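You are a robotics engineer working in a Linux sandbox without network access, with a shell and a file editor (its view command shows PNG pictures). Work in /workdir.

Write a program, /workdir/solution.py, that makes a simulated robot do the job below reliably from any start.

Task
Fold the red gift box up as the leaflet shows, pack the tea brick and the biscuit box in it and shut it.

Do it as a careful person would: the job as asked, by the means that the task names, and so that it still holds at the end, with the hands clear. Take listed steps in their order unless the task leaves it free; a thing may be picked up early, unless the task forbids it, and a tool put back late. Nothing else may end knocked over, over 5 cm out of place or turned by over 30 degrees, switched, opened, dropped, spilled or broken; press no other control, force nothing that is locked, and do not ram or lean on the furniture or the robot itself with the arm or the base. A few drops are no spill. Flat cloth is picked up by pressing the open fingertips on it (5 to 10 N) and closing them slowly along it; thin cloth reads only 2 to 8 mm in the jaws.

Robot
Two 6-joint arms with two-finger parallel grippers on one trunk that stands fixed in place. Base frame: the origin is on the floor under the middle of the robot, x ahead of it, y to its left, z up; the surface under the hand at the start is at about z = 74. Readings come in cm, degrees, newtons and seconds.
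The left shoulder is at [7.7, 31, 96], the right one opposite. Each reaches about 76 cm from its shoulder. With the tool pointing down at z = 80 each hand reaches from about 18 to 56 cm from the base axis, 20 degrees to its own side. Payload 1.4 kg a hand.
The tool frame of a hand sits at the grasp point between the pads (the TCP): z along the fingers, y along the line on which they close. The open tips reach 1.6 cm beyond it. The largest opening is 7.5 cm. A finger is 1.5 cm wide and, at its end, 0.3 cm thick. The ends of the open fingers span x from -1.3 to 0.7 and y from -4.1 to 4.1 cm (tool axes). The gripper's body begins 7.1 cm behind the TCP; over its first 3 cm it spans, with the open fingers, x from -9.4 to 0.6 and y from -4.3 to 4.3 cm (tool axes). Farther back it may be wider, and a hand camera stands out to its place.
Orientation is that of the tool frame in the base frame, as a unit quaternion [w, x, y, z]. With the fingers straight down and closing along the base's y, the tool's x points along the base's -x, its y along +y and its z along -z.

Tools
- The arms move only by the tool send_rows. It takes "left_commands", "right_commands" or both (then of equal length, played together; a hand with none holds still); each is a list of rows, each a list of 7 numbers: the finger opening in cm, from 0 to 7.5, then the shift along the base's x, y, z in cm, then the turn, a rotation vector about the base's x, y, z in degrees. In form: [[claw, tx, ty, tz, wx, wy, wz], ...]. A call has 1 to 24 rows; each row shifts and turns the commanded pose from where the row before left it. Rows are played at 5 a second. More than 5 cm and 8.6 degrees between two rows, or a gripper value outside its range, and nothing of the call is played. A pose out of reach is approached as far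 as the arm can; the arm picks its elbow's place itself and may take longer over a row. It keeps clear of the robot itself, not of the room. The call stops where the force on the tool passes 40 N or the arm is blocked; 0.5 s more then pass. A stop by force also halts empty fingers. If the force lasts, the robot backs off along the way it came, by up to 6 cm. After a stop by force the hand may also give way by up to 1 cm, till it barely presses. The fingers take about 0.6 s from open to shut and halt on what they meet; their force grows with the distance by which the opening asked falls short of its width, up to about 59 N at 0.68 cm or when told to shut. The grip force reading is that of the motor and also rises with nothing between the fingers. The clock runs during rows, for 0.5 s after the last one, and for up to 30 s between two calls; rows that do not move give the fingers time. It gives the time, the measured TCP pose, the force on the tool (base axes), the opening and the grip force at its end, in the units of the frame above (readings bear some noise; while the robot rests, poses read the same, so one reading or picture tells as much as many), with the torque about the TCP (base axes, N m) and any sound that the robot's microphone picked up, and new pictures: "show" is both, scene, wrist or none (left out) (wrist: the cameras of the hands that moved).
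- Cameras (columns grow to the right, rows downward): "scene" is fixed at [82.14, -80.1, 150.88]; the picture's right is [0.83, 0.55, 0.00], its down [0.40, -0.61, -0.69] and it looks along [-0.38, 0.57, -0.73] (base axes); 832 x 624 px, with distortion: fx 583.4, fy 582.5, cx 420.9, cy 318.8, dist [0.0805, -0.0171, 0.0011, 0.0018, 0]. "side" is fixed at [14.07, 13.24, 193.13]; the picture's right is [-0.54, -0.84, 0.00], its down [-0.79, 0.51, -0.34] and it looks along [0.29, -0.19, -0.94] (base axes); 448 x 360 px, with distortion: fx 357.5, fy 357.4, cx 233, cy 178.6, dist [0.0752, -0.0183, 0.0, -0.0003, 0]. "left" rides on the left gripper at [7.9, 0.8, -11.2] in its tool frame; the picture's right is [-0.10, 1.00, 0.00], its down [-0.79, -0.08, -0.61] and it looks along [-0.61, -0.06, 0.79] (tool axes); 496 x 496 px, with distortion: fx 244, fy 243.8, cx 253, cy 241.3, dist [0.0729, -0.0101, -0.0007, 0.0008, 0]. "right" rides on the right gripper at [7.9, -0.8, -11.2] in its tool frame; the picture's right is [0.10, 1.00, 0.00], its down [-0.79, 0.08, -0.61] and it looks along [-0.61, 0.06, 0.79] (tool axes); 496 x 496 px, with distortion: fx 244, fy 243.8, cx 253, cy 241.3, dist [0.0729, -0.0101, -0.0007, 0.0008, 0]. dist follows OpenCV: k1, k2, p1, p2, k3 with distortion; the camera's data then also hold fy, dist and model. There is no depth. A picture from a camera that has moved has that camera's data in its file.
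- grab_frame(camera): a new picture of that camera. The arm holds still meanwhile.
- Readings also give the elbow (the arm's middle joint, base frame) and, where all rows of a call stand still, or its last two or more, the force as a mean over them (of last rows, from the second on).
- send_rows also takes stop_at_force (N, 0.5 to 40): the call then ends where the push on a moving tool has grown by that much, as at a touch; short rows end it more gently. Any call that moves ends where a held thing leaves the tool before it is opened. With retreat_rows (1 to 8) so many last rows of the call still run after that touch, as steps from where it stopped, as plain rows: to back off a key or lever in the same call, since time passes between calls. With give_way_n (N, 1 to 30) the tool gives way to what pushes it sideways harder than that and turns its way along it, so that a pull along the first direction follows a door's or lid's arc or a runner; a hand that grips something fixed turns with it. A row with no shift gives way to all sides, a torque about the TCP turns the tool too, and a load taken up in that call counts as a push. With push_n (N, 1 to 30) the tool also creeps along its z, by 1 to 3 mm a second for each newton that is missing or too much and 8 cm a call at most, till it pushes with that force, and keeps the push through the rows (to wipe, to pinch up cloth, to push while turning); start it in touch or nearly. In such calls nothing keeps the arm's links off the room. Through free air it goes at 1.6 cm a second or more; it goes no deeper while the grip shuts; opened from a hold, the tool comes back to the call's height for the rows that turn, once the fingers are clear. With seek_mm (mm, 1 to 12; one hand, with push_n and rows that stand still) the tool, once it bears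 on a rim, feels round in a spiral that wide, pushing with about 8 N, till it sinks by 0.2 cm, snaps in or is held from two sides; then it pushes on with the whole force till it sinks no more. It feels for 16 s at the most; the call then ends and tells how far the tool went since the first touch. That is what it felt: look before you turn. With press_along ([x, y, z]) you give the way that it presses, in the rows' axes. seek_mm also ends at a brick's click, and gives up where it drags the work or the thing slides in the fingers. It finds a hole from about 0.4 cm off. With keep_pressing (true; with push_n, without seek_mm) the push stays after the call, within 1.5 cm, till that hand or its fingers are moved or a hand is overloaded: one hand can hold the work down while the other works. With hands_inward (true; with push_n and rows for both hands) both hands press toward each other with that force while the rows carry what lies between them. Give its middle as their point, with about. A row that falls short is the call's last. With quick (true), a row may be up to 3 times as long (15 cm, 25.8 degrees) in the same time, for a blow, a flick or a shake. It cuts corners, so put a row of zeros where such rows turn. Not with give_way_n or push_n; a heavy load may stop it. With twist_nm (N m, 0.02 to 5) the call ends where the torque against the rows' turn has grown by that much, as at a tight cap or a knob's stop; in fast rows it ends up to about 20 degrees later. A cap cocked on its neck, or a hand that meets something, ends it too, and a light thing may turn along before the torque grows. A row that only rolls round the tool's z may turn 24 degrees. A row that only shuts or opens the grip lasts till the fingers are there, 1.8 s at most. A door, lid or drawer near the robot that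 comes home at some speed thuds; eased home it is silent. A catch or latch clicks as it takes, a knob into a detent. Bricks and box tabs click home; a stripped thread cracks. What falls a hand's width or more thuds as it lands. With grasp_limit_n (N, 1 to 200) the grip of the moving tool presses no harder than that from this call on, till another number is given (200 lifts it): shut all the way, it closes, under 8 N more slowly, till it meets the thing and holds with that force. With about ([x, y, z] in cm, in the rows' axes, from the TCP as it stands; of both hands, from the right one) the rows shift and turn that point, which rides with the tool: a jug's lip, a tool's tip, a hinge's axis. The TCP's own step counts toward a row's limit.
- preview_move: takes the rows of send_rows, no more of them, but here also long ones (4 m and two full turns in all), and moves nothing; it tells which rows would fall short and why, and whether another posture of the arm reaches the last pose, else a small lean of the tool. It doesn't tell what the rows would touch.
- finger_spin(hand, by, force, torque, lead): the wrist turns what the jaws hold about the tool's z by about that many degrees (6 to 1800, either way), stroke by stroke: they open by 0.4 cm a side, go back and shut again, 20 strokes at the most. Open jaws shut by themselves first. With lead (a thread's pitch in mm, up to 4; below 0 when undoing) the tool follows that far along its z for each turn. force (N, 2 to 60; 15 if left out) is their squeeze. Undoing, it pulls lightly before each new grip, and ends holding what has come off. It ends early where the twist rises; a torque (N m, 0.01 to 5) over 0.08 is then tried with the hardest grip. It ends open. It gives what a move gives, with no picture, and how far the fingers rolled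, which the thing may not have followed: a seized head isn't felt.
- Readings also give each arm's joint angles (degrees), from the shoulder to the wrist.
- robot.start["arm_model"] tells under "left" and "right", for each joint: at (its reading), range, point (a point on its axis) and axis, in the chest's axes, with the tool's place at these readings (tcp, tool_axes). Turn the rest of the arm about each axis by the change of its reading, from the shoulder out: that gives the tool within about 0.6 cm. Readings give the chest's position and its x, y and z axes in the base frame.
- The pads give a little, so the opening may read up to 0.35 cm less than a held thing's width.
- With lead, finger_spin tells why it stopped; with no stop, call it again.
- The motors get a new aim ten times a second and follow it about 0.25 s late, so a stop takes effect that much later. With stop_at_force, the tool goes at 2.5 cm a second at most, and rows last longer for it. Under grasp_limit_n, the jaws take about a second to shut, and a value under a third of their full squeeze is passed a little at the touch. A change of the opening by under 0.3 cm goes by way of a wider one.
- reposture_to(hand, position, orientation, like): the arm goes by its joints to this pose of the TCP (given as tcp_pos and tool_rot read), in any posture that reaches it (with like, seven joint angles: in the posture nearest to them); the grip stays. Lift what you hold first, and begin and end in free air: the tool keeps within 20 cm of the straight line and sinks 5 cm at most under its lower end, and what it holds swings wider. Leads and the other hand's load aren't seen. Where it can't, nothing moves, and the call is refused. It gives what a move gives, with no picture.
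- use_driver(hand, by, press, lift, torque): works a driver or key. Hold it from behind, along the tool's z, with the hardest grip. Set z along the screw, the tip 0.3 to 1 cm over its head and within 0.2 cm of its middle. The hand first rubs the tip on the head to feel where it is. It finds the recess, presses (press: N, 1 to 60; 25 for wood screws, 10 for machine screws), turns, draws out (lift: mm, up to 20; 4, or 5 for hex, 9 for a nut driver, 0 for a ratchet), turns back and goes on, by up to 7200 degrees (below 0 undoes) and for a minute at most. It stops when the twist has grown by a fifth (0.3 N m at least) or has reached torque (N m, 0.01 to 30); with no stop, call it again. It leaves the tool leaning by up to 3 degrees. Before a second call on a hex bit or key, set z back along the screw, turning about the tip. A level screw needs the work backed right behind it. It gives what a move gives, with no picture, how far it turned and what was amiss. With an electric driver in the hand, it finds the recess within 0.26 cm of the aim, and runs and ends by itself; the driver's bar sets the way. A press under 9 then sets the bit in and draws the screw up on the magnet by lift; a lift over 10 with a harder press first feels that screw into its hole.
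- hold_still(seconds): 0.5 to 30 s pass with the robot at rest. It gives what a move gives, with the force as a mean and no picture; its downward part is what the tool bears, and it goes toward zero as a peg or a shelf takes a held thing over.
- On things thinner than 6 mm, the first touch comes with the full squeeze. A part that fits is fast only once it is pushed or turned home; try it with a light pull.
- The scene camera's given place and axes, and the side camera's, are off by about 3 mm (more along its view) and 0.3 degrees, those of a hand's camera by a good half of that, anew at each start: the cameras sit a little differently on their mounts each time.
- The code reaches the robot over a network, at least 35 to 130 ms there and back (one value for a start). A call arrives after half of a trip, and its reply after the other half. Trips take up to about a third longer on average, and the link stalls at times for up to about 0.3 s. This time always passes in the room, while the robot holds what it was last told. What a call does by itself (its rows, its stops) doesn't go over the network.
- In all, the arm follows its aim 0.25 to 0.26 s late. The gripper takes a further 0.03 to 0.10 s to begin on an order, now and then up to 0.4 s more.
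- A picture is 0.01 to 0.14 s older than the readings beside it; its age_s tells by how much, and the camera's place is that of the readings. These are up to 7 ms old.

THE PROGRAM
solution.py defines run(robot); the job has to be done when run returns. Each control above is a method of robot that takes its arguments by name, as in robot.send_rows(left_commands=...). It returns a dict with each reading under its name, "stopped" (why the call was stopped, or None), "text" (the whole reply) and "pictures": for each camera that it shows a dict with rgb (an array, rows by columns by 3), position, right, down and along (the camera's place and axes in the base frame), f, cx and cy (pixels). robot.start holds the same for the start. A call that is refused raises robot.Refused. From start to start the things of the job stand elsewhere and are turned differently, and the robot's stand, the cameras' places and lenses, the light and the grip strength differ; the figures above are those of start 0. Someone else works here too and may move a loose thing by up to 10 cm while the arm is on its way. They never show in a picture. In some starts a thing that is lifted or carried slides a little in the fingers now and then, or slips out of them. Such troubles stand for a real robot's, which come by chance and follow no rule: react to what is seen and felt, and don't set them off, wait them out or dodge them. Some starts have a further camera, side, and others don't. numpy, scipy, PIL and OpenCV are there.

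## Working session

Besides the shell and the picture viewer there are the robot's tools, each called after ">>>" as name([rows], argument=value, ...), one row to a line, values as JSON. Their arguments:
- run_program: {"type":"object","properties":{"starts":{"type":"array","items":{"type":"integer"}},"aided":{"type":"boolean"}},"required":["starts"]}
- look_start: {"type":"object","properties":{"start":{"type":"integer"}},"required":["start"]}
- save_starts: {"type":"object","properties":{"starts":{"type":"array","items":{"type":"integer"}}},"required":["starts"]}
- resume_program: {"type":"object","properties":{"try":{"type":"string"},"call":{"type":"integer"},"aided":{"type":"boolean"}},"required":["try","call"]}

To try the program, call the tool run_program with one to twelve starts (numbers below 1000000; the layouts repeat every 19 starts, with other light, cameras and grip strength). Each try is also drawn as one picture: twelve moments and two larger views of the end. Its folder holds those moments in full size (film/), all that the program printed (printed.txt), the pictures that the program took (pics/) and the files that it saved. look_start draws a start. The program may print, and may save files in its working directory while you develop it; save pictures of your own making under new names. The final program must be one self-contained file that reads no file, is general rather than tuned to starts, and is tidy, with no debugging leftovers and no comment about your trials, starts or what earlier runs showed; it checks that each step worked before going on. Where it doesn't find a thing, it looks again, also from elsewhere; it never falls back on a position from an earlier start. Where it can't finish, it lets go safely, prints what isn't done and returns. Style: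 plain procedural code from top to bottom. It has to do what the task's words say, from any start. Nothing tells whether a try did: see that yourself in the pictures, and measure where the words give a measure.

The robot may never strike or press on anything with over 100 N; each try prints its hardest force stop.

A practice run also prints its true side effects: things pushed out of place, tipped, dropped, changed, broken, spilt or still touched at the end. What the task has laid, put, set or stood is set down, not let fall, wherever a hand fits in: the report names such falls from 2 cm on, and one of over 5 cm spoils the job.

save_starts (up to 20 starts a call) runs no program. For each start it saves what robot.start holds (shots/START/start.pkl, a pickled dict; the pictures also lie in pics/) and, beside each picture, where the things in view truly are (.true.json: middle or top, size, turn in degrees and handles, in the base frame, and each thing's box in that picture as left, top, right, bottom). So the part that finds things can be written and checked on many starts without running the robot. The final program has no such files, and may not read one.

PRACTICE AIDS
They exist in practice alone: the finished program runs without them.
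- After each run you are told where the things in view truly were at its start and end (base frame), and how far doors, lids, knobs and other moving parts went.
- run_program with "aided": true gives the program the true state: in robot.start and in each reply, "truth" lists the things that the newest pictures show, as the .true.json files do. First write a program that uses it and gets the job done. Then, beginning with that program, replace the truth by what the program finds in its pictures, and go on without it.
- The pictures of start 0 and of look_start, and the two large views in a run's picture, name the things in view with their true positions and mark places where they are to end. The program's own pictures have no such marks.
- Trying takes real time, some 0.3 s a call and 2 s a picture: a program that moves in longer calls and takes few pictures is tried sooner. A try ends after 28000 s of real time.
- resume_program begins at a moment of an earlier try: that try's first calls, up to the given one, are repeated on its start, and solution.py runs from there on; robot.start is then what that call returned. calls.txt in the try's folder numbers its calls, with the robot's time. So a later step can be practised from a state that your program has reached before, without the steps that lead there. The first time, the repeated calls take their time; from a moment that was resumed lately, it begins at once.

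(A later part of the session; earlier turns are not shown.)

```bash
cd /workdir; sed -n 320,620p dev/steps.py
```

```text
        return turned_about(grip, (5.9, 0, 0.15), rot_y(start - angle), force=rot_y(-angle - 37) @ [-0.5 * angle / 10, 0, force])

    for angle in stops(start, end, 20):
        guess(4, back=angle)
        nudge(hand, cranked(angle, 2), speed=10)
    return cranked


def crease_back_wall(hand):
    """Turn the back wall upright in two grips; let go, it stays more than half way up."""
    s = SIDE[hand]
    press(other(hand), (-0.3, -5.2 * s), (0, 27, 9 * s), 15)
    for start, end, pitch, rest in ((0, 56, -6, 25), (25, 92, -16, 46))[int(angles()["back"] > 14):]:
        cranked = crank_back_wall(hand, start, end, pitch)
        wait(3 if start == 0 else 8)
        guess(4, back=rest)
        move(10, **{hand: [cranked(a, 0) for a in stops(end, rest, 10)]})
        move(10, 1, **{hand: raised(hand, 0, 4)})
        dev("free")


def on_side_wall(hand, z, gap, force=0.0):
    return way((-0.4, 9.5 * SIDE[hand], z), (0, 30, 0), gap, force=(0, 0, -force))


def start_roll(hand):
    """Get a side flap between the open fingers, with its outer wall upright and its inner wall level."""
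    a = angles()
    outer, bend = a[hand + " outer"], a[hand + " top"] + a[hand + " inner"]
    if outer < 20 and bend < 50:
        raise_side(hand, 7.5)
        path = [on_flap(hand, 90, 72, 27, 7.5, 3.5, 3.6), on_flap(hand, 90, 90, 25, 7.5, 2)]
    elif bend < 70:
        path = [on_flap(hand, outer - 12, bend - 10, 25, 7.5), on_flap(hand, 90, 40, 25, 7.5, 1),
                on_flap(hand, 90, 70, 25, 7.5, 2), on_flap(hand, 90, 90, 25, 7.5, 2)]
    else:
        path = [straddle(hand, outer, bend - 12, 35, spare=2.5), straddle(hand, outer, bend, 35),
                straddle(hand, (outer + 90) / 2, bend, 28), straddle(hand, 90, bend, 18)]
    if np.linalg.norm(path[0][0] - aimed(hand)[0]) > 6:
        swing(**{hand: raised_from(path[0], 4)})
    guess_side(hand, 4, 90, 90)
    move(8, **{hand: path})
    return max(bend, 90)


def clamp_side(hand):
    """Shut the fingers till the inner wall stands upright. Its tabs rub on the floor, so ease off where it sticks."""
    move(4, 1, **{hand: on_side_wall(hand, 1.4, 1.9, 2)})
    for squeeze in (0.8, 0.6, 0.4, 0.0, 0.0, 0.0):
        move(4, 2, **{hand: on_side_wall(hand, 1.4, squeeze, 2 if squeeze > 0.7 else -3)})
        trace(hand)
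        width = S["reply"][hand + "_finger_gap"]
        if width < 1.1:
            return
        move(4, 1, **{hand: on_side_wall(hand, 1.4, width + 0.3)})
    raise Trouble("the %s inner wall sticks" % hand)


def roll_side(hand):
    """Straddle a side flap, shut the fingers on it and press its tabs into the floor."""
    bend = start_roll(hand)
    guess_side(hand, 4, 90, 145)
    move(6, **{hand: [straddle(hand, 90, a, roll) for a, roll in ((98, 18), (110, 10), (125, 4), (142, 0)) if a > bend]})
    trace(hand)
    wait(7)
    guess_side(hand, 2, 90, 180)
    S["clicks"] = 0
    move(6, **{hand: [straddle(hand, 90, 150, -1, 5.3), straddle(hand, 90, 160, -1, 5.6)]})
    trace(hand)
    clamp_side(hand)
    for _ in range(3):
        move(4, 2, **{hand: [on_side_wall(hand, 1.4, 0.8, force) for force in (3, 13)]})
        trace(hand)
        S["x"][PLACE_AT:PLACE_AT + 2] += rot_z(place()[2])[:2, 1] * (tip_now(hand) - tip_aimed(hand))[1]
        move(4, 1, **{hand: [on_side_wall(hand, 1.4, 0.8, 3), on_side_wall(hand, 1.4, 1.3, 3)]})
        trace(hand)
        if S["clicks"]:
            break
    move(10, **{hand: [on_side_wall(hand, 1.7, 3.0), on_side_wall(hand, 8.3, 3.0), on_side_wall(hand, 8.0, 0.0)]})
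    move(2, 1, **{hand: on_side_wall(hand, 7.1, 0.0, 4)})
    move(2, 1, **{hand: on_side_wall(hand, 7.1, 0.0, 14)})
    trace(hand)
    move(10, **{hand: on_side_wall(hand, 8.5, 0.0)})
    if not S["clicks"] and "DRY" not in globals():
        raise Trouble("the %s wall's tabs did not click" % hand)


def set_side(hand, hold):
    """Roll a side wall in, while the other hand holds the box; a wall that springs open is rolled again."""
    for S["tries"] in range(3):
        mark("roll " + hand)
        try:
            hold(other(hand))
            return roll_side(hand)
        except Trouble as trouble:
            print("%s side wall: %s" % (hand, trouble))
            move(10, 2, **{hand: [raised(hand, 0), raised(hand, 0, 7.0)]})
            move(10, **{hand: raised(hand, max(0.0, 10 - tip_aimed(hand)[2]))})
            release(other(hand))
            guess_side(hand, 6, 90, 180)
            flap = [ANGLE_AT[hand + part] for part in (" outer", " top", " inner")]
            step_back()
            views = views_of(S["reply"])
            outer, bend = max(((outer, bend) for outer in (3, 30, 45, 57, 70, 90) for bend in (15, 35, 75, 95, 115, 180)),
                              key=lambda pair: cover(views, dict(zip(flap, (pair[0], pair[1] / 2, pair[1] / 2)))))
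            guess_side(hand, 6, outer, bend)
            look()
            if bend == 180 and outer == 90:
                return
    raise Trouble("the %s side wall does not stay rolled in" % hand)


def hold_back_wall(hand):
    """Keep the back wall upright by its ear."""
    start = angles()["back"]
    cranked = crank_back_wall(hand, start, 89, start - 42)
    move(8, 1, "both", **{hand: cranked(89, 2)})
    loosen_place(0.7, 2.0)
    look()


def release(hand):
    """Let go of the back wall's ear or of a side wall, and rise clear of it."""
    loose(hand, 4.0)
    move(10, **{hand: way((-1, 9.5 * SIDE[hand], 10), (0, 40, 0), 4.0)})


def hold_side_wall(hand):
    if tip_aimed(hand)[2] > 9:
        swing(**{hand: on_side_wall(hand, 9.5, 3.0)})
    move(10, **{hand: [on_side_wall(hand, 8.5, 3.0), on_side_wall(hand, 3.0, 3.0)]})
    move(10, 3, **{hand: on_side_wall(hand, 3.0, 0.0)})
    move(10, **{hand: on_side_wall(hand, 3.0, 0.0, 14)})


def loose(hand, gap=4.5):
    """Stop pushing, and open the fingers where they are."""
    move(10, 1, **{hand: [raised(hand, 0), raised(hand, 0, gap)]})


def straddle(hand, outer, fold, roll, r=4.6, spare=0.0):
    """The inner fingertip on the inner wall, and the outer finger against the outer wall."""
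    s = SIDE[hand]
    pos, tool = on_flap(hand, outer, fold, roll, r=r)[:2]
    tip = to_box(pos + tool @ TIP)
    across, up = 9.95 - s * tip[1], 6.6 - tip[2]
    if roll > 0:
        gap = (across * np.sin(outer * RAD) + tip[2] * np.cos(outer * RAD)) / np.sin((outer + roll) * RAD)
    else:
        gap = across * np.cos(roll * RAD) - up * np.sin(roll * RAD)
    force = (0, -s * np.interp(fold, (90, 110, 150, 180), (1, 2, 1, 0)), np.interp(fold, (90, 150, 180), (-2, -2.5, -2)))
    return way(tip, (0, 30, -s * roll), min(gap + spare, 7.5), -int(s), NO_FORCE if spare else force)


def on_lid(point, tilt):
    """A point given along the lid, across it and off its inner face; the lid leans forward by the tilt."""
    return [5.9, 0, 0.15] + rot_y(-angles()["back"]) @ [6.51, 0, 0] + rot_y(-90 - tilt) @ np.asarray(point, float)


def lid_tilt():
    return angles()["back"] + angles()["lid"] - 90


def hold_front_wall(hand):
    def at(z, gap, force=0.0):
        return way((-6.05, 5.5 * SIDE[hand], z), (-90 * SIDE[hand], 48, 0), gap, force=(0, 0, -force))

    swing(**{hand: at(10, 3)})
    move(10, **{hand: at(3.6, 3)})
    move(10, 3, **{hand: at(3.6, 0)})
    pinched(hand, "front wall")
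    if not at_work_place(0.6, 2.0):
        set_place(WORK_PLACE)
        move(3, 1, **{hand: at(3.6, 0)})
    move(10, **{hand: at(3.6, 0, 14)})


def crease_wing(hand):
    """Twist a wing square, then pinch it flat against the lid, so that it springs back to square and no farther."""
    s, name, tilt = SIDE[hand], hand + " wing", lid_tilt()
    tool = rot_y(-tilt) @ tool_axes(-90 * s, 61, 0)

    def held(angle, gap, r=3.0):
        point = on_lid([6.3, 8.7 * s, 0] + rot_x(s * angle) @ [0, r * s, 0], tilt)
        return way(point, rot_y(-tilt) @ tool_axes(s * (angle - 90), 48, 0), gap)

    def behind(angle, force=0.0, r=3.7):
        along, normal = rot_x(s * angle) @ [0, s, 0], rot_x(s * angle) @ [0, 0, 1]
        point = [6.3, 8.7 * s, 0] + r * along - 0.45 * normal
        gap = point[2] + np.interp(angle, (100, 125, 150), (3.5, 1.0, 0.4))
        return way(on_lid(point, tilt), tool, min(gap, 7.5), -int(s), (0, normal[1] * force, 0))

    def pinch(gap):
        return way(on_lid((6.3, 5.6 * s, max(gap / 2 - 0.4, 0.2)), tilt), tool, gap)

    hold_front_wall(other(hand))
    swing(**{hand: raised_from(held(12, 4.5, 7.0), 2)})
    move(10, **{hand: held(5, 4.5)})
    move(10, 2, **{hand: held(5, 0)})
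    pinched(hand, name)
    guess(4, **{name: 105})
    move(10, **{hand: [held(a, 0) for a in stops(5, 105, 12)]})
    guess(4, **{name: 52})
    move(12, **{hand: [held(a, 0) for a in stops(105, 52, 15)]})
    move(12, **{hand: [held(52, 3), held(52, 3, 7.0), behind(25, r=7.0), behind(35)]})
    guess(4, **{name: 172})
    move(8, **{hand: [behind(a, min((a - 45) / 16, 4.5)) for a in stops(50, 155, 18)]})
    trace(hand)
    move(6, 2, **{hand: pinch(0.0)})
    trace(hand)
    pinched(hand, name, 0.35)
    wait(2)
    guess(4, **{name: 99})
    move(8, **{hand: [pinch(1.2)] + [behind(a, r=3.3) for a in (150, 125, 100, 70)] + [behind(50, r=7.0)]})
    trace(hand)
    loose(other(hand))
    guess(1.5, back=85, lid=0)


def crease_tuck(hand, depth=100):
    """Pinch the tuck flap and turn it forward. It has to stay springy, as it holds the lid shut."""
    s, start = SIDE[hand], lid_tilt()

    def held(angle, gap, back=0.0):
        tilt = start - angle / 10
        point = on_lid([11.44, 3 * s, 0] + rot_y(-angle) @ [2.6, 0, 0], tilt)
        return way(point, rot_y(-tilt - angle) @ tool_axes(-90 * s, 50, 0), gap, at=(0, 0, back))

    hold_front_wall(other(hand))
    swing(**{hand: held(0, 5, 7)})
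    move(10, **{hand: held(0, 5)})
    move(10, 3, **{hand: held(0, 0)})
    pinched(hand, "tuck flap")
    guess(4, tuck=depth)
    for angle in stops(0, depth, 35):
        move(8, **{hand: [held(a, 0) for a in (angle - 20, angle - 10, angle)]})
    trace(hand)
    guess(6, tuck=0.52 * depth)
    move(10, **{hand: [held(a, 0) for a in stops(depth, 0.52 * depth, 12)]})
    move(10, 1, **{hand: held(0.52 * depth, 4)})
    move(10, **{hand: held(0.52 * depth, 4, 7)})
    loose(other(hand))
    guess(4, lid=angles()["lid"])


def roof(hand, tilt, tuck, force, r=3.6):
    """One fingertip on the tuck flap, pushing toward the lid's hinge, and the other on the lid."""
    s, lean = SIDE[hand], np.interp(tilt, (22, 60), (0, 33))
    tip, hinge = on_lid([11.44, -s, 0] + rot_y(-tuck) @ [r, 0, -0.15], tilt), on_lid((0, -s, -0.15), tilt)
    inward, normal = (hinge - tip) / np.linalg.norm(hinge - tip), rot_y(-90 - tilt)[:, 2]
    gap = (hinge - tip) @ normal / (rot_y(-lean)[:, 0] @ normal) + np.interp(tuck, (85, 100), (1.5, 0))
    push = force * inward + min(force / 2.5, 2.4) * rot_y(90) @ inward
    return way(tip, rot_y(-lean) @ tool_axes(-90 * s, 25, 0), min(gap, 7.5), -int(s), push, PAD)


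def on_top_of_lid(hand, tilt, lean, force, gap=6.0):
    s = SIDE[hand]
    return way(on_lid((8.6, -s, -0.15), tilt), rot_y(-lean) @ tool_axes(-90 * s, 25, 0), gap, int(s),
               force * rot_y(-90 - tilt)[:, 2], PAD)


def behind_box(hand, out, force=0.0, aside=0.0):
    """Both open fingers against the back wall."""
    s = SIDE[hand]
    return way((7.1 + out, (2.6 + aside) * s, 5.4 + aside / 2), (0, -8, -36 * s), 7.5, -int(s), (-force, 0, 0))


def shut_lid(hand):
    """Fold the tuck flap in with one finger while the other brings the lid down; the other hand backs the box."""
    stop, start, tuck = other(hand), lid_tilt(), angles()["tuck"]
    swing(**{stop: behind_box(stop, 2, aside=10), hand: raised_from(roof(hand, start, tuck - 14, 0, 4.6), 3)})
    move(8, **{stop: [behind_box(stop, 2), behind_box(stop, 0)], hand: roof(hand, start, tuck - 14, 0, 4.6)})
    move(8, **{hand: [roof(hand, min(start + 5, 45), 75, 2, 4.1), roof(hand, min(start + 10, 45), 92, 3.5)]})
    trace(hand)
    for tilt, tuck, force in ((14, 101, 4.5), (28, 106, 5.5), (42, 111, 6.5), (52, 113, 7), (61, 113, 7), (70, 112, 6)):
        if tilt < start + 10:
            continue
        guess(4, lid=tilt + 90 - angles()["back"], tuck=tuck)
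        push = roof(hand, tilt, tuck, force)
        move(6, **{hand: push, stop: behind_box(stop, 0, max((rot_z(-place()[2]) @ push[3])[0] - 2, 0))})
        trace(hand)
    move(4, **{hand: on_top_of_lid(hand, 77, 17, 4.5, 4.4), stop: behind_box(stop, 0.7)})
    trace(hand)
    move(6, **{hand: on_top_of_lid(hand, 82, -3, 4.5)})
    trace(hand)
    guess(3, lid=180 - angles()["back"], tuck=90)
    move(3, **{hand: on_top_of_lid(hand, 90, -8, 7)})
    trace(hand)
    wait(20)
    move(8, **{stop: [behind_box(stop, 2), behind_box(stop, 2, aside=10)], hand: on_top_of_lid(hand, 72, -8, 0)})
    trace(hand)
```

```bash
cd /workdir; cat dev/front.py dev/pack.py dev/e.py
```

```text
# ---------------------------------------------------------------- looking round
LOOKOUTS = (((38, 32, 100), -30, 20), ((34, 40, 98), 5, 10), ((30, 38, 101), -15, 25), ((38, 34, 99), 35, 5))


def lookout(hand, number=0):
    (x, y, z), yaw, pitch = LOOKOUTS[number]
    return np.array([x, y * SIDE[hand], z], float), tool_axes(yaw * SIDE[hand], pitch), 0.0, NO_FORCE


def look_round(find, enough, what):
    """Look over the table from one place after another, till the thing is found."""
    views = []
    for number in range(len(LOOKOUTS)):
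        views += views_of(swing(1, "both", **both(lambda h: lookout(h, number))))
        score, spot = find(views)
        dev("round " + what, score * 100, *spot)
        if score > enough - 0.04 * number:
            return spot, views
    raise Trouble("the %s is not to be seen" % what)


def locate_blank():
    spot, views = look_round(find_blank, 0.6, "blank")
    for i, spread in enumerate((2.0, 2.0, 4.0)):
        expect(PLACE_AT + i, spot[i], spread)
    fit_views([view for view in views if view["name"] not in HANDS])
    seen(fit_views(views))


def blank_in_place(reply):
    """Fit the blank to new pictures. If it is not where it was, keep nothing of them."""
    views, kept = views_of(reply), (S["x"].copy(), S["cov"].copy())
    seen(fit_views(views))
    dev("shares", *(100 * view["found"] / max(view["shown"], 1) for view in views))
    if any(view["shown"] > 40 and view["found"] < 0.4 * view["shown"] for view in views):
        S["x"], S["cov"] = kept
        return False
    return True


def calibrate(hand):
    """Show the blank to a hand's camera in several postures, which tells how far the arm is from its readings."""
    s = SIDE[hand]
    for shift, (yaw, pitch, roll) in (((-4, 10, 20), (-40, 5, 0)), ((-8, 4, 12), (0, 10, -15)),
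                                      ((0, 5, 10), (-100, 10, 15)), ((-4, 10, 20), (-50, 20, 10))):
        middle = np.r_[np.clip(place()[:2], (37, -6), (41, 6)), TABLE_Z]
        pose = middle + np.multiply(shift, (1, s, 1)), tool_axes(yaw * s, pitch, roll * s), 0.0
        if not blank_in_place(swing(1, "both", **{hand: pose})):
            locate_blank()
    swing(**{hand: lookout(hand)})


# ---------------------------------------------------------------- the goods
HANDLER = {"tea brick": "left", "biscuit box": "right"}
PARKING = {"tea brick": np.array([46.0, 47.5, 0.0]), "biscuit box": np.array([45.0, -43.0, 0.0])}
PACK_PITCH = 30


def at_item(spot, z, pitch, gap):
    tool = tool_axes(spot[2], pitch)
    return np.array([*spot[:2], TABLE_Z + z]) - tool @ TIP, tool, gap, NO_FORCE


def trunk_room(pos, tool):
    """How far the gripper's body and its camera stay from the beam that carries the arms."""
    points = pos + np.array([[-9.4, -5, -7], [-9.4, 5, -7], [9.5, 0, -11], [0, -6.4, -7], [0, 6.4, -7]]) @ tool.T
    return np.min(np.maximum(points[:, 0] - 16, points[:, 2] - 84))


def best_grip(hand, spot):
    """Where the fingertips go and how they lean: square across the item's middle if the arm allows."""
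    options = []
    for yaw in (spot[2] % 180, spot[2] % 180 - 180):
        for skew in (0, -12, 12, -24, 24):
            for pitch in (PACK_PITCH, 20, 40, 10):
                for short in (0.0, 1.5):
                    grip = np.r_[spot[:2] - short * rot_z(yaw)[:2, 0], yaw + skew]
                    low, high = (at_item(grip, z, pitch, 0)[:2] for z in (0.9, 7))
                    room = min(joint_room(joints_for(hand, *low)), joint_room(joints_for(hand, *high)))
                    cost = abs(skew) / 3 + abs(pitch - PACK_PITCH) / 5 + 2 * short + abs(yaw) / 60
                    options.append((min(room, 12) - cost - 100 * (min(room, trunk_room(*low)) < 3), grip, pitch))
    score, grip, pitch = max(options, key=lambda option: option[0])
    if score < -50:
        raise Trouble("an item lies out of reach")
    return grip, pitch


def locate_item(name):
    S["spot"][name] = look_round(lambda views: find_item(views, name), 0.66, name)[0]


def hover_over(name):
    """Bring the open fingers over an item, and correct its place by the hand's camera."""
    hand = HANDLER[name]
    for _ in range(5):
        if name not in S["spot"]:
            locate_item(name)
        grip, pitch = best_grip(hand, S["spot"][name])
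        views = views_of(swing(1, "wrist", **{hand: at_item(grip, 7, pitch, 7.5)}))
        score, spot = refine_item(views, name, S["spot"][name])
        change = spot - S["spot"].pop(name)
        item_seen(name, score, spot)
        if score > 0.5:
            S["spot"][name] = spot
            if np.linalg.norm(change[:2]) < 2.5 and abs(change[2]) < 20:
                return best_grip(hand, spot)
    raise Trouble("the %s cannot be made out" % name)


def holding(name):
    return abs(S["reply"][HANDLER[name] + "_finger_gap"] - ITEMS[name][1] + 0.1) < 0.5


def pick_up(name):
    hand = HANDLER[name]
    grip, pitch = hover_over(name)
    move(8, **{hand: [at_item(grip, z, pitch, 7.5) for z in (5, 2.6)]})
    move(3, 1, **{hand: at_item(grip, 0.9, pitch, 7.5)})
    trace(hand)
    move(8, 3, **{hand: at_item(grip, 0.9, pitch, 0.0)})
    S["load"] = name
    move(8, **{hand: at_item(grip, 2.4, pitch, 0.0)})
    trace(hand)
    if not holding(name):
        raise Trouble("the fingers missed the %s" % name)
    return grip, pitch


def set_aside(name, grip, pitch):
    """Set the held item down at the side, clear of the folding."""
    hand, spot = HANDLER[name], PARKING[name]
    move(12, **{hand: [at_item(grip + f * (spot - grip), 2.4, pitch, 0.0) for f in (0.25, 0.5, 0.75, 1)]})
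    move(4, 1, **{hand: at_item(spot, 0.8, pitch, 0.0)})
    if not holding(name):
        raise Trouble("the %s slipped" % name)
    S["load"], S["spot"][name] = None, spot.copy()
    move(8, 2, **{hand: at_item(spot, 0.8, pitch, 7.5)})
    move(12, **{hand: raised(hand, 7)})


def park(name):
    set_aside(name, *pick_up(name))
    swing(**{HANDLER[name]: lookout(HANDLER[name])})


def handle(step, name):
    """Do something with an item; if it is missed or lost, let go, look for it and begin again."""
    hand = HANDLER[name]
    for attempt in range(4):
        try:
            return step(name)
        except Trouble as trouble:
            if attempt == 3:
                raise
            print("%s: %s" % (name, trouble))
            S["load"] = None
            S["spot"].pop(name, None)
            move(8, 2, **{hand: raised(hand, 0, 7.5)})
            move(10, **{hand: raised(hand, max(0.0, 10 - tip_aimed(hand)[2]))})


# ---------------------------------------------------------------- sliding the blank to the work place
ENDS = ((8.3, 14.97), (-8.3, 14.97), (0.0, 23.35))  # opposite edges: back ears, front ears, side flaps


def route():
    """Places on the way: first back from the leaflet's corner of the table, then across, then forward."""
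    start = place().copy()
    outline = np.array([to_base((x, y, 0)) for name in NAMES for x, y in PANELS[name][3]])
    room = min(to_base((8.3, y, 0))[0] for y in (-16.2, 16.2)) - 27.5
    back = start - [np.clip(min(outline[outline[:, 1] < 2, 0].max(initial=0) - 56, room), 0, 3.5), 0, 0]
    if np.linalg.norm((start - WORK_PLACE) / (1, 1, 3)) < 4:
        corners = [start, WORK_PLACE]
    else:
        corners = [start, back, np.r_[min(back[0], WORK_PLACE[0]), WORK_PLACE[1:]], WORK_PLACE]
    return [a + f * (b - a) for a, b in zip(corners, corners[1:]) if np.any(a != b)
            for f in stops(0, 1, 2.5 / np.linalg.norm((b - a) / (1, 1, 3)))]


def reach_along(places, ends):
    """Through how many of these places both hands can keep hold of these ends."""
    start, count = place().copy(), 0
    for where in [start] + places:
        set_place(where)
        if not all(reachable(h, pose, 5) and pose[0][0] > 27 for h, pose in over_ends(*ends).items()):
            break
        count += 1
    set_place(start)
    return count


def slide_blank(places, x, reach):
    """Squeeze the blank end to end and slide it over the table."""
    land_at_ends(x, reach)
    move(4, **both(lambda h: edge_way(h, x, reach, 0, 0, (6, -3))))
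    paths = both(lambda h: [])
    for where in places:
        before = both(lambda h: to_base((x, SIDE[h] * reach, 0)))
        set_place(where)
        for h in HANDS:
            step = to_box(before[h]) - (x, SIDE[h] * reach, 0)
            paths[h].append(edge_way(h, x, reach, 0, 0, (6, -3), drag=-3.0 * step / max(np.linalg.norm(step), 0.2)))
    move(5, 1, **paths)
    leave_ends(x, reach)


def at_work_place(cm, degrees):
    return np.linalg.norm(place()[:2] - WORK_PLACE[:2]) < cm and abs(place()[2] - WORK_PLACE[2]) < degrees


def bring_blank():
    for attempt in range(6):
        if at_work_place(0.6 + 0.15 * attempt, 1.5 + 0.4 * attempt):
            return
        ends = max(ENDS, key=lambda pair: reach_along(route(), pair))
        count = reach_along(route(), ends)
        dev("ends", *ends, count, len(route()))
        if count < 2:
            raise Trouble("the blank lies out of reach")
        loosen_place(0.1, 0.3)
        if blank_in_place(swing(1, "both", **over_ends(*ends))):
            slide_blank(route()[:count - 1 if count <= len(route()) else None], *ends)
            if blank_in_place(S["reply"]):
                continue
        locate_blank()
    raise Trouble("the blank could not be brought to the work place")


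# ---------------------------------------------------------------- packing
PACKED = {"tea brick": (0.3, 3.0), "biscuit box": (0.2, -3.4)}  # side by side, end on to the back wall


def lie_in_hand(name, views):
    """How far the held item's middle lies ahead of the fingertips and above them."""
    pos, tool = hand_pose(HANDLER[name])
    level = tool @ tool_axes(0, PACK_PITCH).T

    def held(figures):
        return pos + tool @ TIP + level @ (figures[:3] + (0, 0, 0.15)), level @ rot_y(figures[3])

    figures, score = fit_item(views, name, held, np.array([1.0, 0.1, 0.07, 0.6]))
    dev("in hand", *figures, score * 100)
    return figures[:3] if score > 0.4 else np.array([0.4, 0, 0])


def pack(name):
    """Lower an item between the walls and set it on the floor of the box."""
    hand, middle = HANDLER[name], np.array(PACKED[name])

    def over(z, gap=0.0, force=0.0):
        return way((*middle, z), (0, PACK_PITCH, 0), gap, force=(0, 0, -force))

    grip, pitch = pick_up(name)
    while pitch != PACK_PITCH:
        set_aside(name, grip, pitch)
        grip, pitch = pick_up(name)
    beside = [way((x, y * SIDE[hand], z), (0, PACK_PITCH, 0)) for x, y, z in ((0, 25, 2.6), (-3.5, 20, 10), (-3.5, 8, 10))]
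    move(12, **{hand: beside})
    views = views_of(move(10, 1, "wrist", **{hand: over(10)}))
    loosen_place(0.3, 1.0)
    seen(fit_views(views))
    offset = lie_in_hand(name, views)
    middle[0] -= offset[0]
    for _ in range(3):
        move(6, 1, **{hand: over(8.6)})
        middle -= 0.7 * (tip_now(hand) - tip_aimed(hand))[:2] * (1, 0)
        move(4, **{hand: over(5.0 - offset[2])})
        trace(hand)
        if tip_now(hand)[2] < 6.0 - offset[2]:
            break
        middle[0] += 0.5
    move(6, **{hand: over(2.2 - offset[2])})
    move(2, 1, **{hand: over(1.2 - offset[2], force=2)})
    trace(hand)
    if not holding(name) or tip_now(hand)[2] > 2.0 - offset[2]:
        raise Trouble("the %s did not reach the floor of the box" % name)
    S["load"] = None
    move(6, 1, **{hand: over(1.2 - offset[2], ITEMS[name][1] + 0.9)})
    move(10, **{hand: over(9.5, ITEMS[name][1] + 0.9)})
    swing(1, "both", **{hand: aside(hand)})
    loosen_place(0.7, 2.0)
    look()
    item_at(name)
def pry_sides():
    for S["tries"] in range(4):
        mark('pry sides')
        bring_blank()
        pry(0, 16.7, 6.65, 3.3, 40, 46)
        for hand in HANDS:
            guess(1, **{hand + " top": 3, hand + " outer": 0})
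            guess(8, **{hand + " inner": 11})
        look()
        if min(angles()[h + " inner"] for h in HANDS) > 6:
            return
    raise Trouble("the side flaps do not lift")


def pry_ears():
    for S["tries"] in range(4):
        mark('pry ears')
        bring_blank()
        pry(8.3, 9.5, 5.47, 2, 20, 34)
        guess(7, left_back_ear=14, right_back_ear=14)
        look()
        if min(angles()[h + " back ear"] for h in HANDS) > 8:
            return
    raise Trouble("the back ears do not lift")


def main():
    WATCH[:]=[]; QUIET[0]=False
    locate_blank()
    if "DRY" not in globals():
        S['cut_short'].add('left'); trace('left'); regain_aim(); trace('left')
    for h in HANDS: calibrate(h)
    for n in ITEMS: handle(park, n)
    pry_sides()
    pry_ears()
    for h in HANDS: fold(crease_back_ear, h, h + " back ear", 78)
    fold(loosen_front, "left", "front", 14)
    fold(crease_front_wall, "left", "front", 74)
    for h in HANDS: fold(crease_front_ear, h, h + " front ear", 78)
    fold(crease_back_wall, "left", "back", 38)
    fold(bend_side, "right", "right outer", 35)
    WATCH[:]=['B','Ro','Rt','Ri']
    set_side('right', hold_back_wall)
    hold_side_wall('right')
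    release('left'); swing(1,'both',left=aside('left')); loosen_place(.4,1); guess(2,back=87); look()
    WATCH[:]=['B','Lo','Lt','Li']
    set_side('left', lambda h: S["tries"] and hold_side_wall(h)); loose('right'); guess(3,back=85); step_back()
    WATCH[:]=['F','B']
    for n in ITEMS:
        mark('pack '+n); handle(pack, n)
    WATCH[:]=['F','B','lid','tuck','Lw','Rw']
    for h in HANDS: fold(crease_wing, h, h + " wing", 80)
    fold(crease_tuck, "right", "tuck", 35)
    fold(shut_lid, "left", "lid", 85)
```

```bash
cd /workdir; cat dev/v.py dev/est.py
```

```text
# ---------------------------------------------------------------- the blank
# Box frame: origin under the middle of the floor, x toward the lid, y to the left.
CARD = 0.3


def mirrored(half):
    return half + [(x, -y) for x, y in reversed(half)]


def blank_panels():
    """name: (parent, point on the crease, its axis, outline when flat)"""
    notch = [(-12.38, -1.12), (-11.59, -0.79), (-11.26, 0.0), (-11.59, 0.79), (-12.38, 1.12)]
    panels = {
        "floor": (None, None, None, mirrored([(-5.9, 9.83), (5.9, 9.83)])),
        "front": ("floor", (-5.9, 0), (0, 1), mirrored([(-12.38, 9.5), (-5.9, 9.5)]) + notch),
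        "back": ("floor", (5.9, 0), (0, -1), mirrored([(5.9, 9.5), (12.41, 9.5)])),
        "lid": ("back", (12.41, 0), (0, -1), mirrored([(12.41, 8.7), (23.85, 8.7)])),
        "tuck": ("lid", (23.85, 0), (0, -1),
                 mirrored([(23.85, 8.25), (27.8, 8.25), (28.8, 7.98), (29.53, 7.25), (29.8, 6.25)])),
    }
    ear = [(6.25, 9.5), (6.25, 14.55), (6.65, 14.97), (10.7, 14.97), (12.1, 12.15), (12.1, 9.5)]
    wing = [(12.55, 8.7), (13.0, 9.97), (13.8, 11.27), (15.5, 12.92), (17.75, 14.3), (21.3, 14.3), (23.3, 8.7)]
    for hand, s in SIDE.items():
        for name, parent, y, outline in (
                ("front ear", "front", 9.5, [(-x, y) for x, y in ear]),
                ("back ear", "back", 9.5, ear),
                ("outer", "floor", 9.83, [(-6.04, 9.83), (-6.04, 16.35), (6.04, 16.35), (6.04, 9.83)]),
                ("top", hand + " outer", 16.32, [(-5.6, 16.32), (-5.6, 17.01), (5.6, 17.01), (5.6, 16.32)]),
                ("inner", hand + " top", 17.01, [(-5.6, 17.01), (-5.35, 23.35), (5.35, 23.35), (5.6, 17.01)]),
                ("wing", "lid", 8.7, wing)):
            panels[hand + " " + name] = (parent, (0, s * y), (s, 0), [(x, s * y) for x, y in outline])
    return panels


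PANELS = blank_panels()
NAMES = list(PANELS)


def panel_frames(place, angles):
    """For each panel the turn and shift that take its flat points to the base frame."""
    frames = {"floor": (rot_z(place[2]), np.array([place[0], place[1], TABLE_Z + CARD / 2]))}
    for name, (parent, pivot, axis, _) in PANELS.items():
        if parent:
            a = angles.get(name, 0.0)
            turn = rot_x(a * axis[0]) if axis[0] else rot_y(a * axis[1])
            p = np.array([pivot[0], pivot[1], 0.0])
            r, t = frames[parent]
            frames[name] = (r @ turn, t + r @ (p - turn @ p))
    return frames


def outline_samples(step=0.5):
    """Points along every panel's rim on both faces: panel, point, direction, outward direction."""
    rows = []
    for i, name in enumerate(NAMES):
        poly = np.array(PANELS[name][3], float)
        ahead = np.roll(poly, -1, 0)
        sense = np.sign(np.sum(poly[:, 0] * ahead[:, 1] - poly[:, 1] * ahead[:, 0]))
        for a, b in zip(poly, ahead):
            length = np.linalg.norm(b - a)
            d = (b - a) / length
            n = max(1, int(round(length / step)))
            for k in range(n):
                for z in (-CARD / 2, CARD / 2):
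                    rows.append([i, *(a + d * length * (k + 0.5) / n), z, *d, 0, sense * d[1], -sense * d[0], 0])
    rows = np.array(rows)
    return rows[:, 0].astype(int), rows[:, 1:4], rows[:, 4:7], rows[:, 7:10]


RIM_PANEL, RIM_POINT, RIM_ALONG, RIM_OUT = outline_samples()


def carried(frames, panel, points, shift=True):
    r = np.array([frames[n][0] for n in NAMES])[panel]
    out = np.einsum("nij,nj->ni", r, points)
    return out + np.array([frames[n][1] for n in NAMES])[panel] if shift else out


# ---------------------------------------------------------------- pictures
def make_view(pic):
    """A picture without lens distortion, with its colour measures and its camera."""
    k = np.array([[pic["f"], 0, pic["cx"]], [0, pic.get("fy", pic["f"]), pic["cy"]], [0, 0, 1.0]])
    rgb = cv2.undistort(np.ascontiguousarray(pic["rgb"]), k, np.array(pic.get("dist", np.zeros(5)), float))
    c = cv2.GaussianBlur(rgb.astype(np.float32), (0, 0), 0.7) + 2.0
    r, g, b = c[..., 0], c[..., 1], c[..., 2]
    red, warm, light = (r - g) / (r + g), (g - b) / (g + b), c.max(2)
    card = (red > 0.35) & (light > 45)
    seen = card.sum() > 300
    return {"k": k, "rgb": rgb, "red": red, "warm": warm, "light": light,
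            "level": np.median(red[card]) - 0.16 if seen else 0.29,
            "warm level": np.median(warm[card]) + 0.035 if seen else 0.135, "dark level": 45.0,
            "pos": np.array(pic["position"], float),
            "axes": Rot.from_matrix(np.array([pic["right"], pic["down"], pic["along"]], float).T).as_matrix()}


def to_pixels(k, pos, axes, points):
    c = (points - pos) @ axes
    z = np.maximum(c[..., 2], 1e-3)
    return np.stack([k[0, 0] * c[..., 0] / z + k[0, 2], k[1, 1] * c[..., 1] / z + k[1, 2]], -1), c[..., 2]


def sample(image, uv):
    uv = uv.astype(np.float32)
    if uv.ndim == 2:
        return sample(image, uv[:, None])[:, 0]
    return cv2.remap(image, uv[..., 0], uv[..., 1], cv2.INTER_LINEAR, borderMode=cv2.BORDER_CONSTANT)


def clip_near(points, pos, axes, near=1.5):
    depth = (points - pos) @ axes[:, 2] - near
    if depth.min() > 0:
        return points
    out = []
    for i in range(len(points)):
        if (depth[i - 1] > 0) != (depth[i] > 0):
            out.append(points[i - 1] + (points[i] - points[i - 1]) * depth[i - 1] / (depth[i - 1] - depth[i]))
        if depth[i] > 0:
            out.append(points[i])
    return np.array(out)


def box_mask(view, pos, axes, frames):
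    mask = np.zeros(view["red"].shape, np.uint8)
    for name in NAMES:
        r, t = frames[name]
        flat = np.array(PANELS[name][3], float) @ r[:, :2].T + t
        for z in (-CARD / 2, 0.0, CARD / 2):
            poly = clip_near(flat + z * r[:, 2], pos, axes)
            if len(poly) > 2:
                uv = to_pixels(view["k"], pos, axes, poly)[0]
                cv2.fillPoly(mask, [np.round(uv * 8).astype(np.int32)], 255, cv2.LINE_8, 3)
    return mask


def silhouette(view, pos, axes, frames):
    """The rim points that lie on the box's outline in a view, their pixels and outward normals."""
    world = carried(frames, RIM_PANEL, RIM_POINT)
    uv, depth = to_pixels(view["k"], pos, axes, world)
    d = to_pixels(view["k"], pos, axes, world + 0.1 * carried(frames, RIM_PANEL, RIM_ALONG, False))[0] - uv
    normal = np.stack([d[:, 1], -d[:, 0]], 1) / (np.linalg.norm(d, axis=1, keepdims=True) + 1e-9)
    inward = to_pixels(view["k"], pos, axes, world - 0.5 * carried(frames, RIM_PANEL, RIM_OUT, False))[0] - uv
    normal *= np.where(np.sum(normal * inward, 1) > 0, -1.0, 1.0)[:, None]
    twin = np.arange(len(uv)) ^ 1
    h, w = view["red"].shape
    keep = (depth > 3) & (np.sum((uv - uv[twin]) * normal, 1) > 0)
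    keep &= (uv[:, 0] > 4) & (uv[:, 0] < w - 5) & (uv[:, 1] > 4) & (uv[:, 1] < h - 5)
    index = np.nonzero(keep)[0]
    if len(index):
        mask = box_mask(view, pos, axes, frames)
        free = (sample(mask, uv[index] + 2.2 * normal[index]) < 64) & (sample(mask, uv[index] + 5 * normal[index]) < 64)
        index = index[free]
    return index, uv[index], normal[index]


def find_edges(view, uv, normal, reach):
    """How far along each normal red card gives way to table; nan where it does not."""
    t = np.arange(-reach - 3, reach + 4, dtype=np.float32)
    line = uv[:, None] + normal[:, None] * t[None, :, None]
    red, warm, light = (sample(view[key], line) for key in ("red", "warm", "light"))
    inside, outside = red[:, :-7], red[:, 7:]
    level = view["level"]
    ok = (red[:, 3:-4] >= level) & (red[:, 4:-3] < level) & (inside > level + 0.03) & (outside < level - 0.03)
    ok &= (warm[:, 7:] > view["warm level"]) & (light[:, 7:] > view["dark level"])
    a, b = red[:, 3:-4], red[:, 4:-3]
    where = t[3:-4] + (a - level) / np.maximum(a - b, 1e-6)
    cost = np.where(ok, np.abs(where), np.inf)
    best = np.argmin(cost, 1)
    rows = np.arange(len(uv))
    return np.where(np.isfinite(cost[rows, best]), where[rows, best], np.nan)

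# ---------------------------------------------------------------- what is known, and how well
# One state vector holds the errors of both arms (joint offsets, mount of the arm, mount of its
# camera), those of the fixed cameras, the box's place and the angle of every crease.
ARM_AT = {"left": 0, "right": 18}
CAMERA_AT = {"scene": 36, "side": 42}
PLACE_AT = 48
ANGLE_AT = {name: 50 + i for i, name in enumerate(NAMES) if i}
STATE_SIZE = 50 + len(NAMES)
RAD = np.pi / 180
S = {}


def descends(name, root):
    return name == root or (PANELS[name][0] is not None and descends(PANELS[name][0], root))


RIDES_ON = np.array([[descends(name, root) for root in NAMES[1:]] for name in NAMES], float)


def begin(robot):
    arm = [0.7, 0.7, 0.7, 2.8, 2.8, 2.8, 1.2, 0.9, 0.5, 0.3, 0.4, 0.3, 0.17, 0.12, 0.17, 0.2, 0.25, 0.15]
    fixed = [0.4, 0.4, 0.4, 0.3, 0.3, 0.3]
    S.clear()
    S.update(robot=robot, reply=robot.start, load=None, clicks=0, tries=0, spot={}, cut_short=set(), x=np.zeros(STATE_SIZE),
             cov=np.diag(np.array(arm * 2 + fixed * 2 + [2.0, 2.0, 3.0] + [0.05] * (len(NAMES) - 1)) ** 2),
             aim={h: read_pose(robot.start, h) for h in HANDS},
             want={h: read_joints(robot.start, h) for h in HANDS},
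             drag={h: np.zeros(6) for h in HANDS},
             push={h: np.zeros(3) for h in HANDS},
             extra={h: np.zeros(3) for h in HANDS},
             gap={h: 7.5 for h in HANDS})


def place():
    return S["x"][PLACE_AT:PLACE_AT + 3]


def angles(x=None):
    x = S["x"] if x is None else x
    return {name: x[i] for name, i in ANGLE_AT.items()}


def expect(index, value, spread):
    """Forget what was known of one figure of the state and put a guess in its place."""
    S["x"][index] = value
    S["cov"][index, :] = S["cov"][:, index] = 0.0
    S["cov"][index, index] = spread ** 2


def loosen_place(cm, degrees):
    for i, spread in enumerate((cm, cm, degrees)):
        S["cov"][PLACE_AT + i, PLACE_AT + i] += spread ** 2


def turned(rotvec):
    return Rot.from_rotvec(np.asarray(rotvec) * RAD).as_matrix()


def joint_slack(hand, q, x):
    """True joint angles less the read ones: offsets, and sag and play under the arm's weight."""
    points, axes, _, tool = arm_chain(hand, q)
    masses = ((1, (points[1] + points[2]) / 2, 1.3), (2, (points[2] + points[3]) / 2, 1.0),
              (3, (points[3] + points[4]) / 2, 0.45), (5, points[4] + tool @ [0.6, 0, 4.8], 1.1))
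    load = np.zeros(6)
    for last, centre, kg in masses:
        arm = centre - points[:last + 1]
        load[:last + 1] += (arm[:, 0] * axes[:last + 1, 1] - arm[:, 1] * axes[:last + 1, 0]) * kg * 0.0981
    slack = np.array([0, 0.05, 0, 0.3, 0.3, 0.3]) * load + np.array([0, 0, 0, 0.13, 0.13, 0.13]) * np.tanh(load / 0.1)
    slack[0] = -0.15 * S["drag"][hand][0]
    return x[ARM_AT[hand]:ARM_AT[hand] + 6] + slack


def arm_mount(hand, x):
    i = ARM_AT[hand]
    r = turned(x[i + 9:i + 12] + [0, -0.7, 0])
    foot = np.array([6.0, 30.0 * SIDE[hand], 96.0])
    return r, foot - r @ foot + x[i + 6:i + 9]


def true_chain(hand, q, x):
    points, axes, pos, tool = arm_chain(hand, q + joint_slack(hand, q, x))
    r, t = arm_mount(hand, x)
    return points @ r.T + t, axes @ r.T, r @ pos + t, r @ tool


def joints_for(hand, pos, tool):
    """The joint readings at which the tool truly has this pose."""
    r, t = arm_mount(hand, S["x"])
    q = inverse(hand, r.T @ (pos - t), r.T @ tool)
    return q - joint_slack(hand, q, S["x"])


def hand_pose(hand):
    """Where the tool truly is now."""
    return true_chain(hand, inverse(hand, *read_pose(S["reply"], hand)), S["x"])[2:]


def screws(points, axes):
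    """Twists (per degree) of turns about axes through points, one to a column."""
    return np.vstack([np.cross(points, axes).T, np.asarray(axes).T]) * RAD


def shifts(axes):
    return np.vstack([np.asarray(axes).T, np.zeros((3, len(axes)))])


def view_pose(view, x, wobble):
    """A camera's true place and axes, and how they move with the state and with its own wobble."""
    name = view["name"]
    moves = np.zeros((6, STATE_SIZE))
    if name in HANDS:
        i = ARM_AT[name]
        points, axes, tcp, tool = true_chain(name, view["q"], x)
        pos = tcp + tool @ (view["mount pos"] + x[i + 12:i + 15])
        frame = tool @ turned(x[i + 15:i + 18]) @ view["mount axes"]
        moves[:, i:i + 18] = np.hstack([screws(points, axes), shifts(np.eye(3)), screws([points[0]] * 3, np.eye(3)),
                                        shifts(tool.T), screws([pos] * 3, tool.T)])
    else:
        i = CAMERA_AT[name]
        pos, frame = view["pos"] + x[i:i + 3], turned(x[i + 3:i + 6]) @ view["axes"]
        moves[:, i:i + 6] = np.hstack([shifts(np.eye(3)), screws([pos] * 3, np.eye(3))])
    own = np.hstack([shifts(np.eye(3)), screws([pos] * 3, np.eye(3))])
    return pos + wobble[:3], turned(wobble[3:]) @ frame, moves, own


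def views_of(reply):
    views = []
    for name, pic in reply["pictures"].items():
        view = make_view(pic)
        view.update(name=name, shown=0, found=0)
        view["wobble"] = np.array([0.06] * 3 + [0.13] * 3) if name in HANDS else np.full(6, 0.01)
        if name in HANDS:
            pos, tool = read_pose(reply, name)
            view.update({"q": inverse(name, pos, tool), "mount pos": tool.T @ (view["pos"] - pos),
                         "mount axes": tool.T @ view["axes"]})
        views.append(view)
    return views


def edge_terms(view, x, wobble, cov, least, most):
    """Offsets between the box's outline and the picture's edges, and their derivatives."""
    pos, axes, moves, own = view_pose(view, x, wobble)
    frames = panel_frames(x[PLACE_AT:PLACE_AT + 3], angles(x))
    index, uv, normal = silhouette(view, pos, axes, frames)
    if len(index) < 4:
        return None
    panel = RIM_PANEL[index]
    world = carried(frames, panel, RIM_POINT[index])
    c = (world - pos) @ axes
    g = np.stack([normal[:, 0], normal[:, 1], -np.sum(normal * c[:, :2], 1) / c[:, 2]], 1)
    g = (g * view["k"][0, 0] / c[:, 2:]) @ axes.T
    wrench = np.hstack([g, np.cross(world, g)])
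    jac = -wrench @ moves
    jac[:, PLACE_AT:PLACE_AT + 3] = wrench @ np.hstack([shifts(np.eye(3)[:2]), screws([frames["floor"][1]], [[0, 0, 1]])])
    pivots = [frames[n][0] @ [*PANELS[n][1], 0] + frames[n][1] for n in NAMES[1:]]
    creases = [frames[n][0] @ [*PANELS[n][2], 0] for n in NAMES[1:]]
    jac[:, PLACE_AT + 3:] = (wrench @ screws(pivots, creases)) * RIDES_ON[panel]
    doubt = np.sqrt(np.sum((jac @ cov) * jac, 1))
    reach = np.clip(3 * doubt + 2, least, most)
    offset = find_edges(view, uv, normal, int(np.ceil(reach.max())))
    ok = np.abs(np.nan_to_num(offset, nan=1e3)) <= reach
    shown = np.all([np.abs(sample(evidence(view, "box"), uv + side * normal)) > 0.5 for side in (-4, 4)], 0)
    view["shown"], view["found"] = shown.sum(), np.sum(shown & ok & (np.abs(offset) < 1.5))
    return offset[ok], jac[ok], -wrench[ok] @ own, reach[ok]


def fit_views(views, steps=(60, 45, 30, 20, 12, 8, 5, 3, 3)):
    """Bring the state into line with the outline of the box in these views. Returns the share of it found."""
    n = STATE_SIZE
    size = n + 6 * len(views)
    prior = np.zeros((size, size))
    prior[:n, :n] = np.linalg.inv(S["cov"])
    prior[n:, n:] = np.diag(np.concatenate([v["wobble"] for v in views]) ** -2.0)
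    start = np.r_[S["x"], np.zeros(size - n)]
    x = start.copy()
    for most in steps:
        info, pull = prior.copy(), prior @ (start - x)
        for k, view in enumerate(views):
            own = slice(n + 6 * k, n + 6 * k + 6)
            terms = edge_terms(view, x[:n], x[own], S["cov"], 3, most)
            if terms:
                offset, jac, jac_own, reach = terms
                full = np.zeros((len(offset), size))
                full[:, :n], full[:, own] = jac, jac_own
                scale = np.maximum(reach / 4, 0.7)
                weight = 0.15 / (scale ** 2 + offset ** 2)
                info += full.T @ (full * weight[:, None])
                pull += full.T @ (weight * offset)
        x += np.linalg.solve(info, pull)
    S["x"], S["cov"] = x[:n], np.linalg.inv(info)[:n, :n]
    return sum(view["found"] for view in views) / max(sum(view["shown"] for view in views), 1)
```

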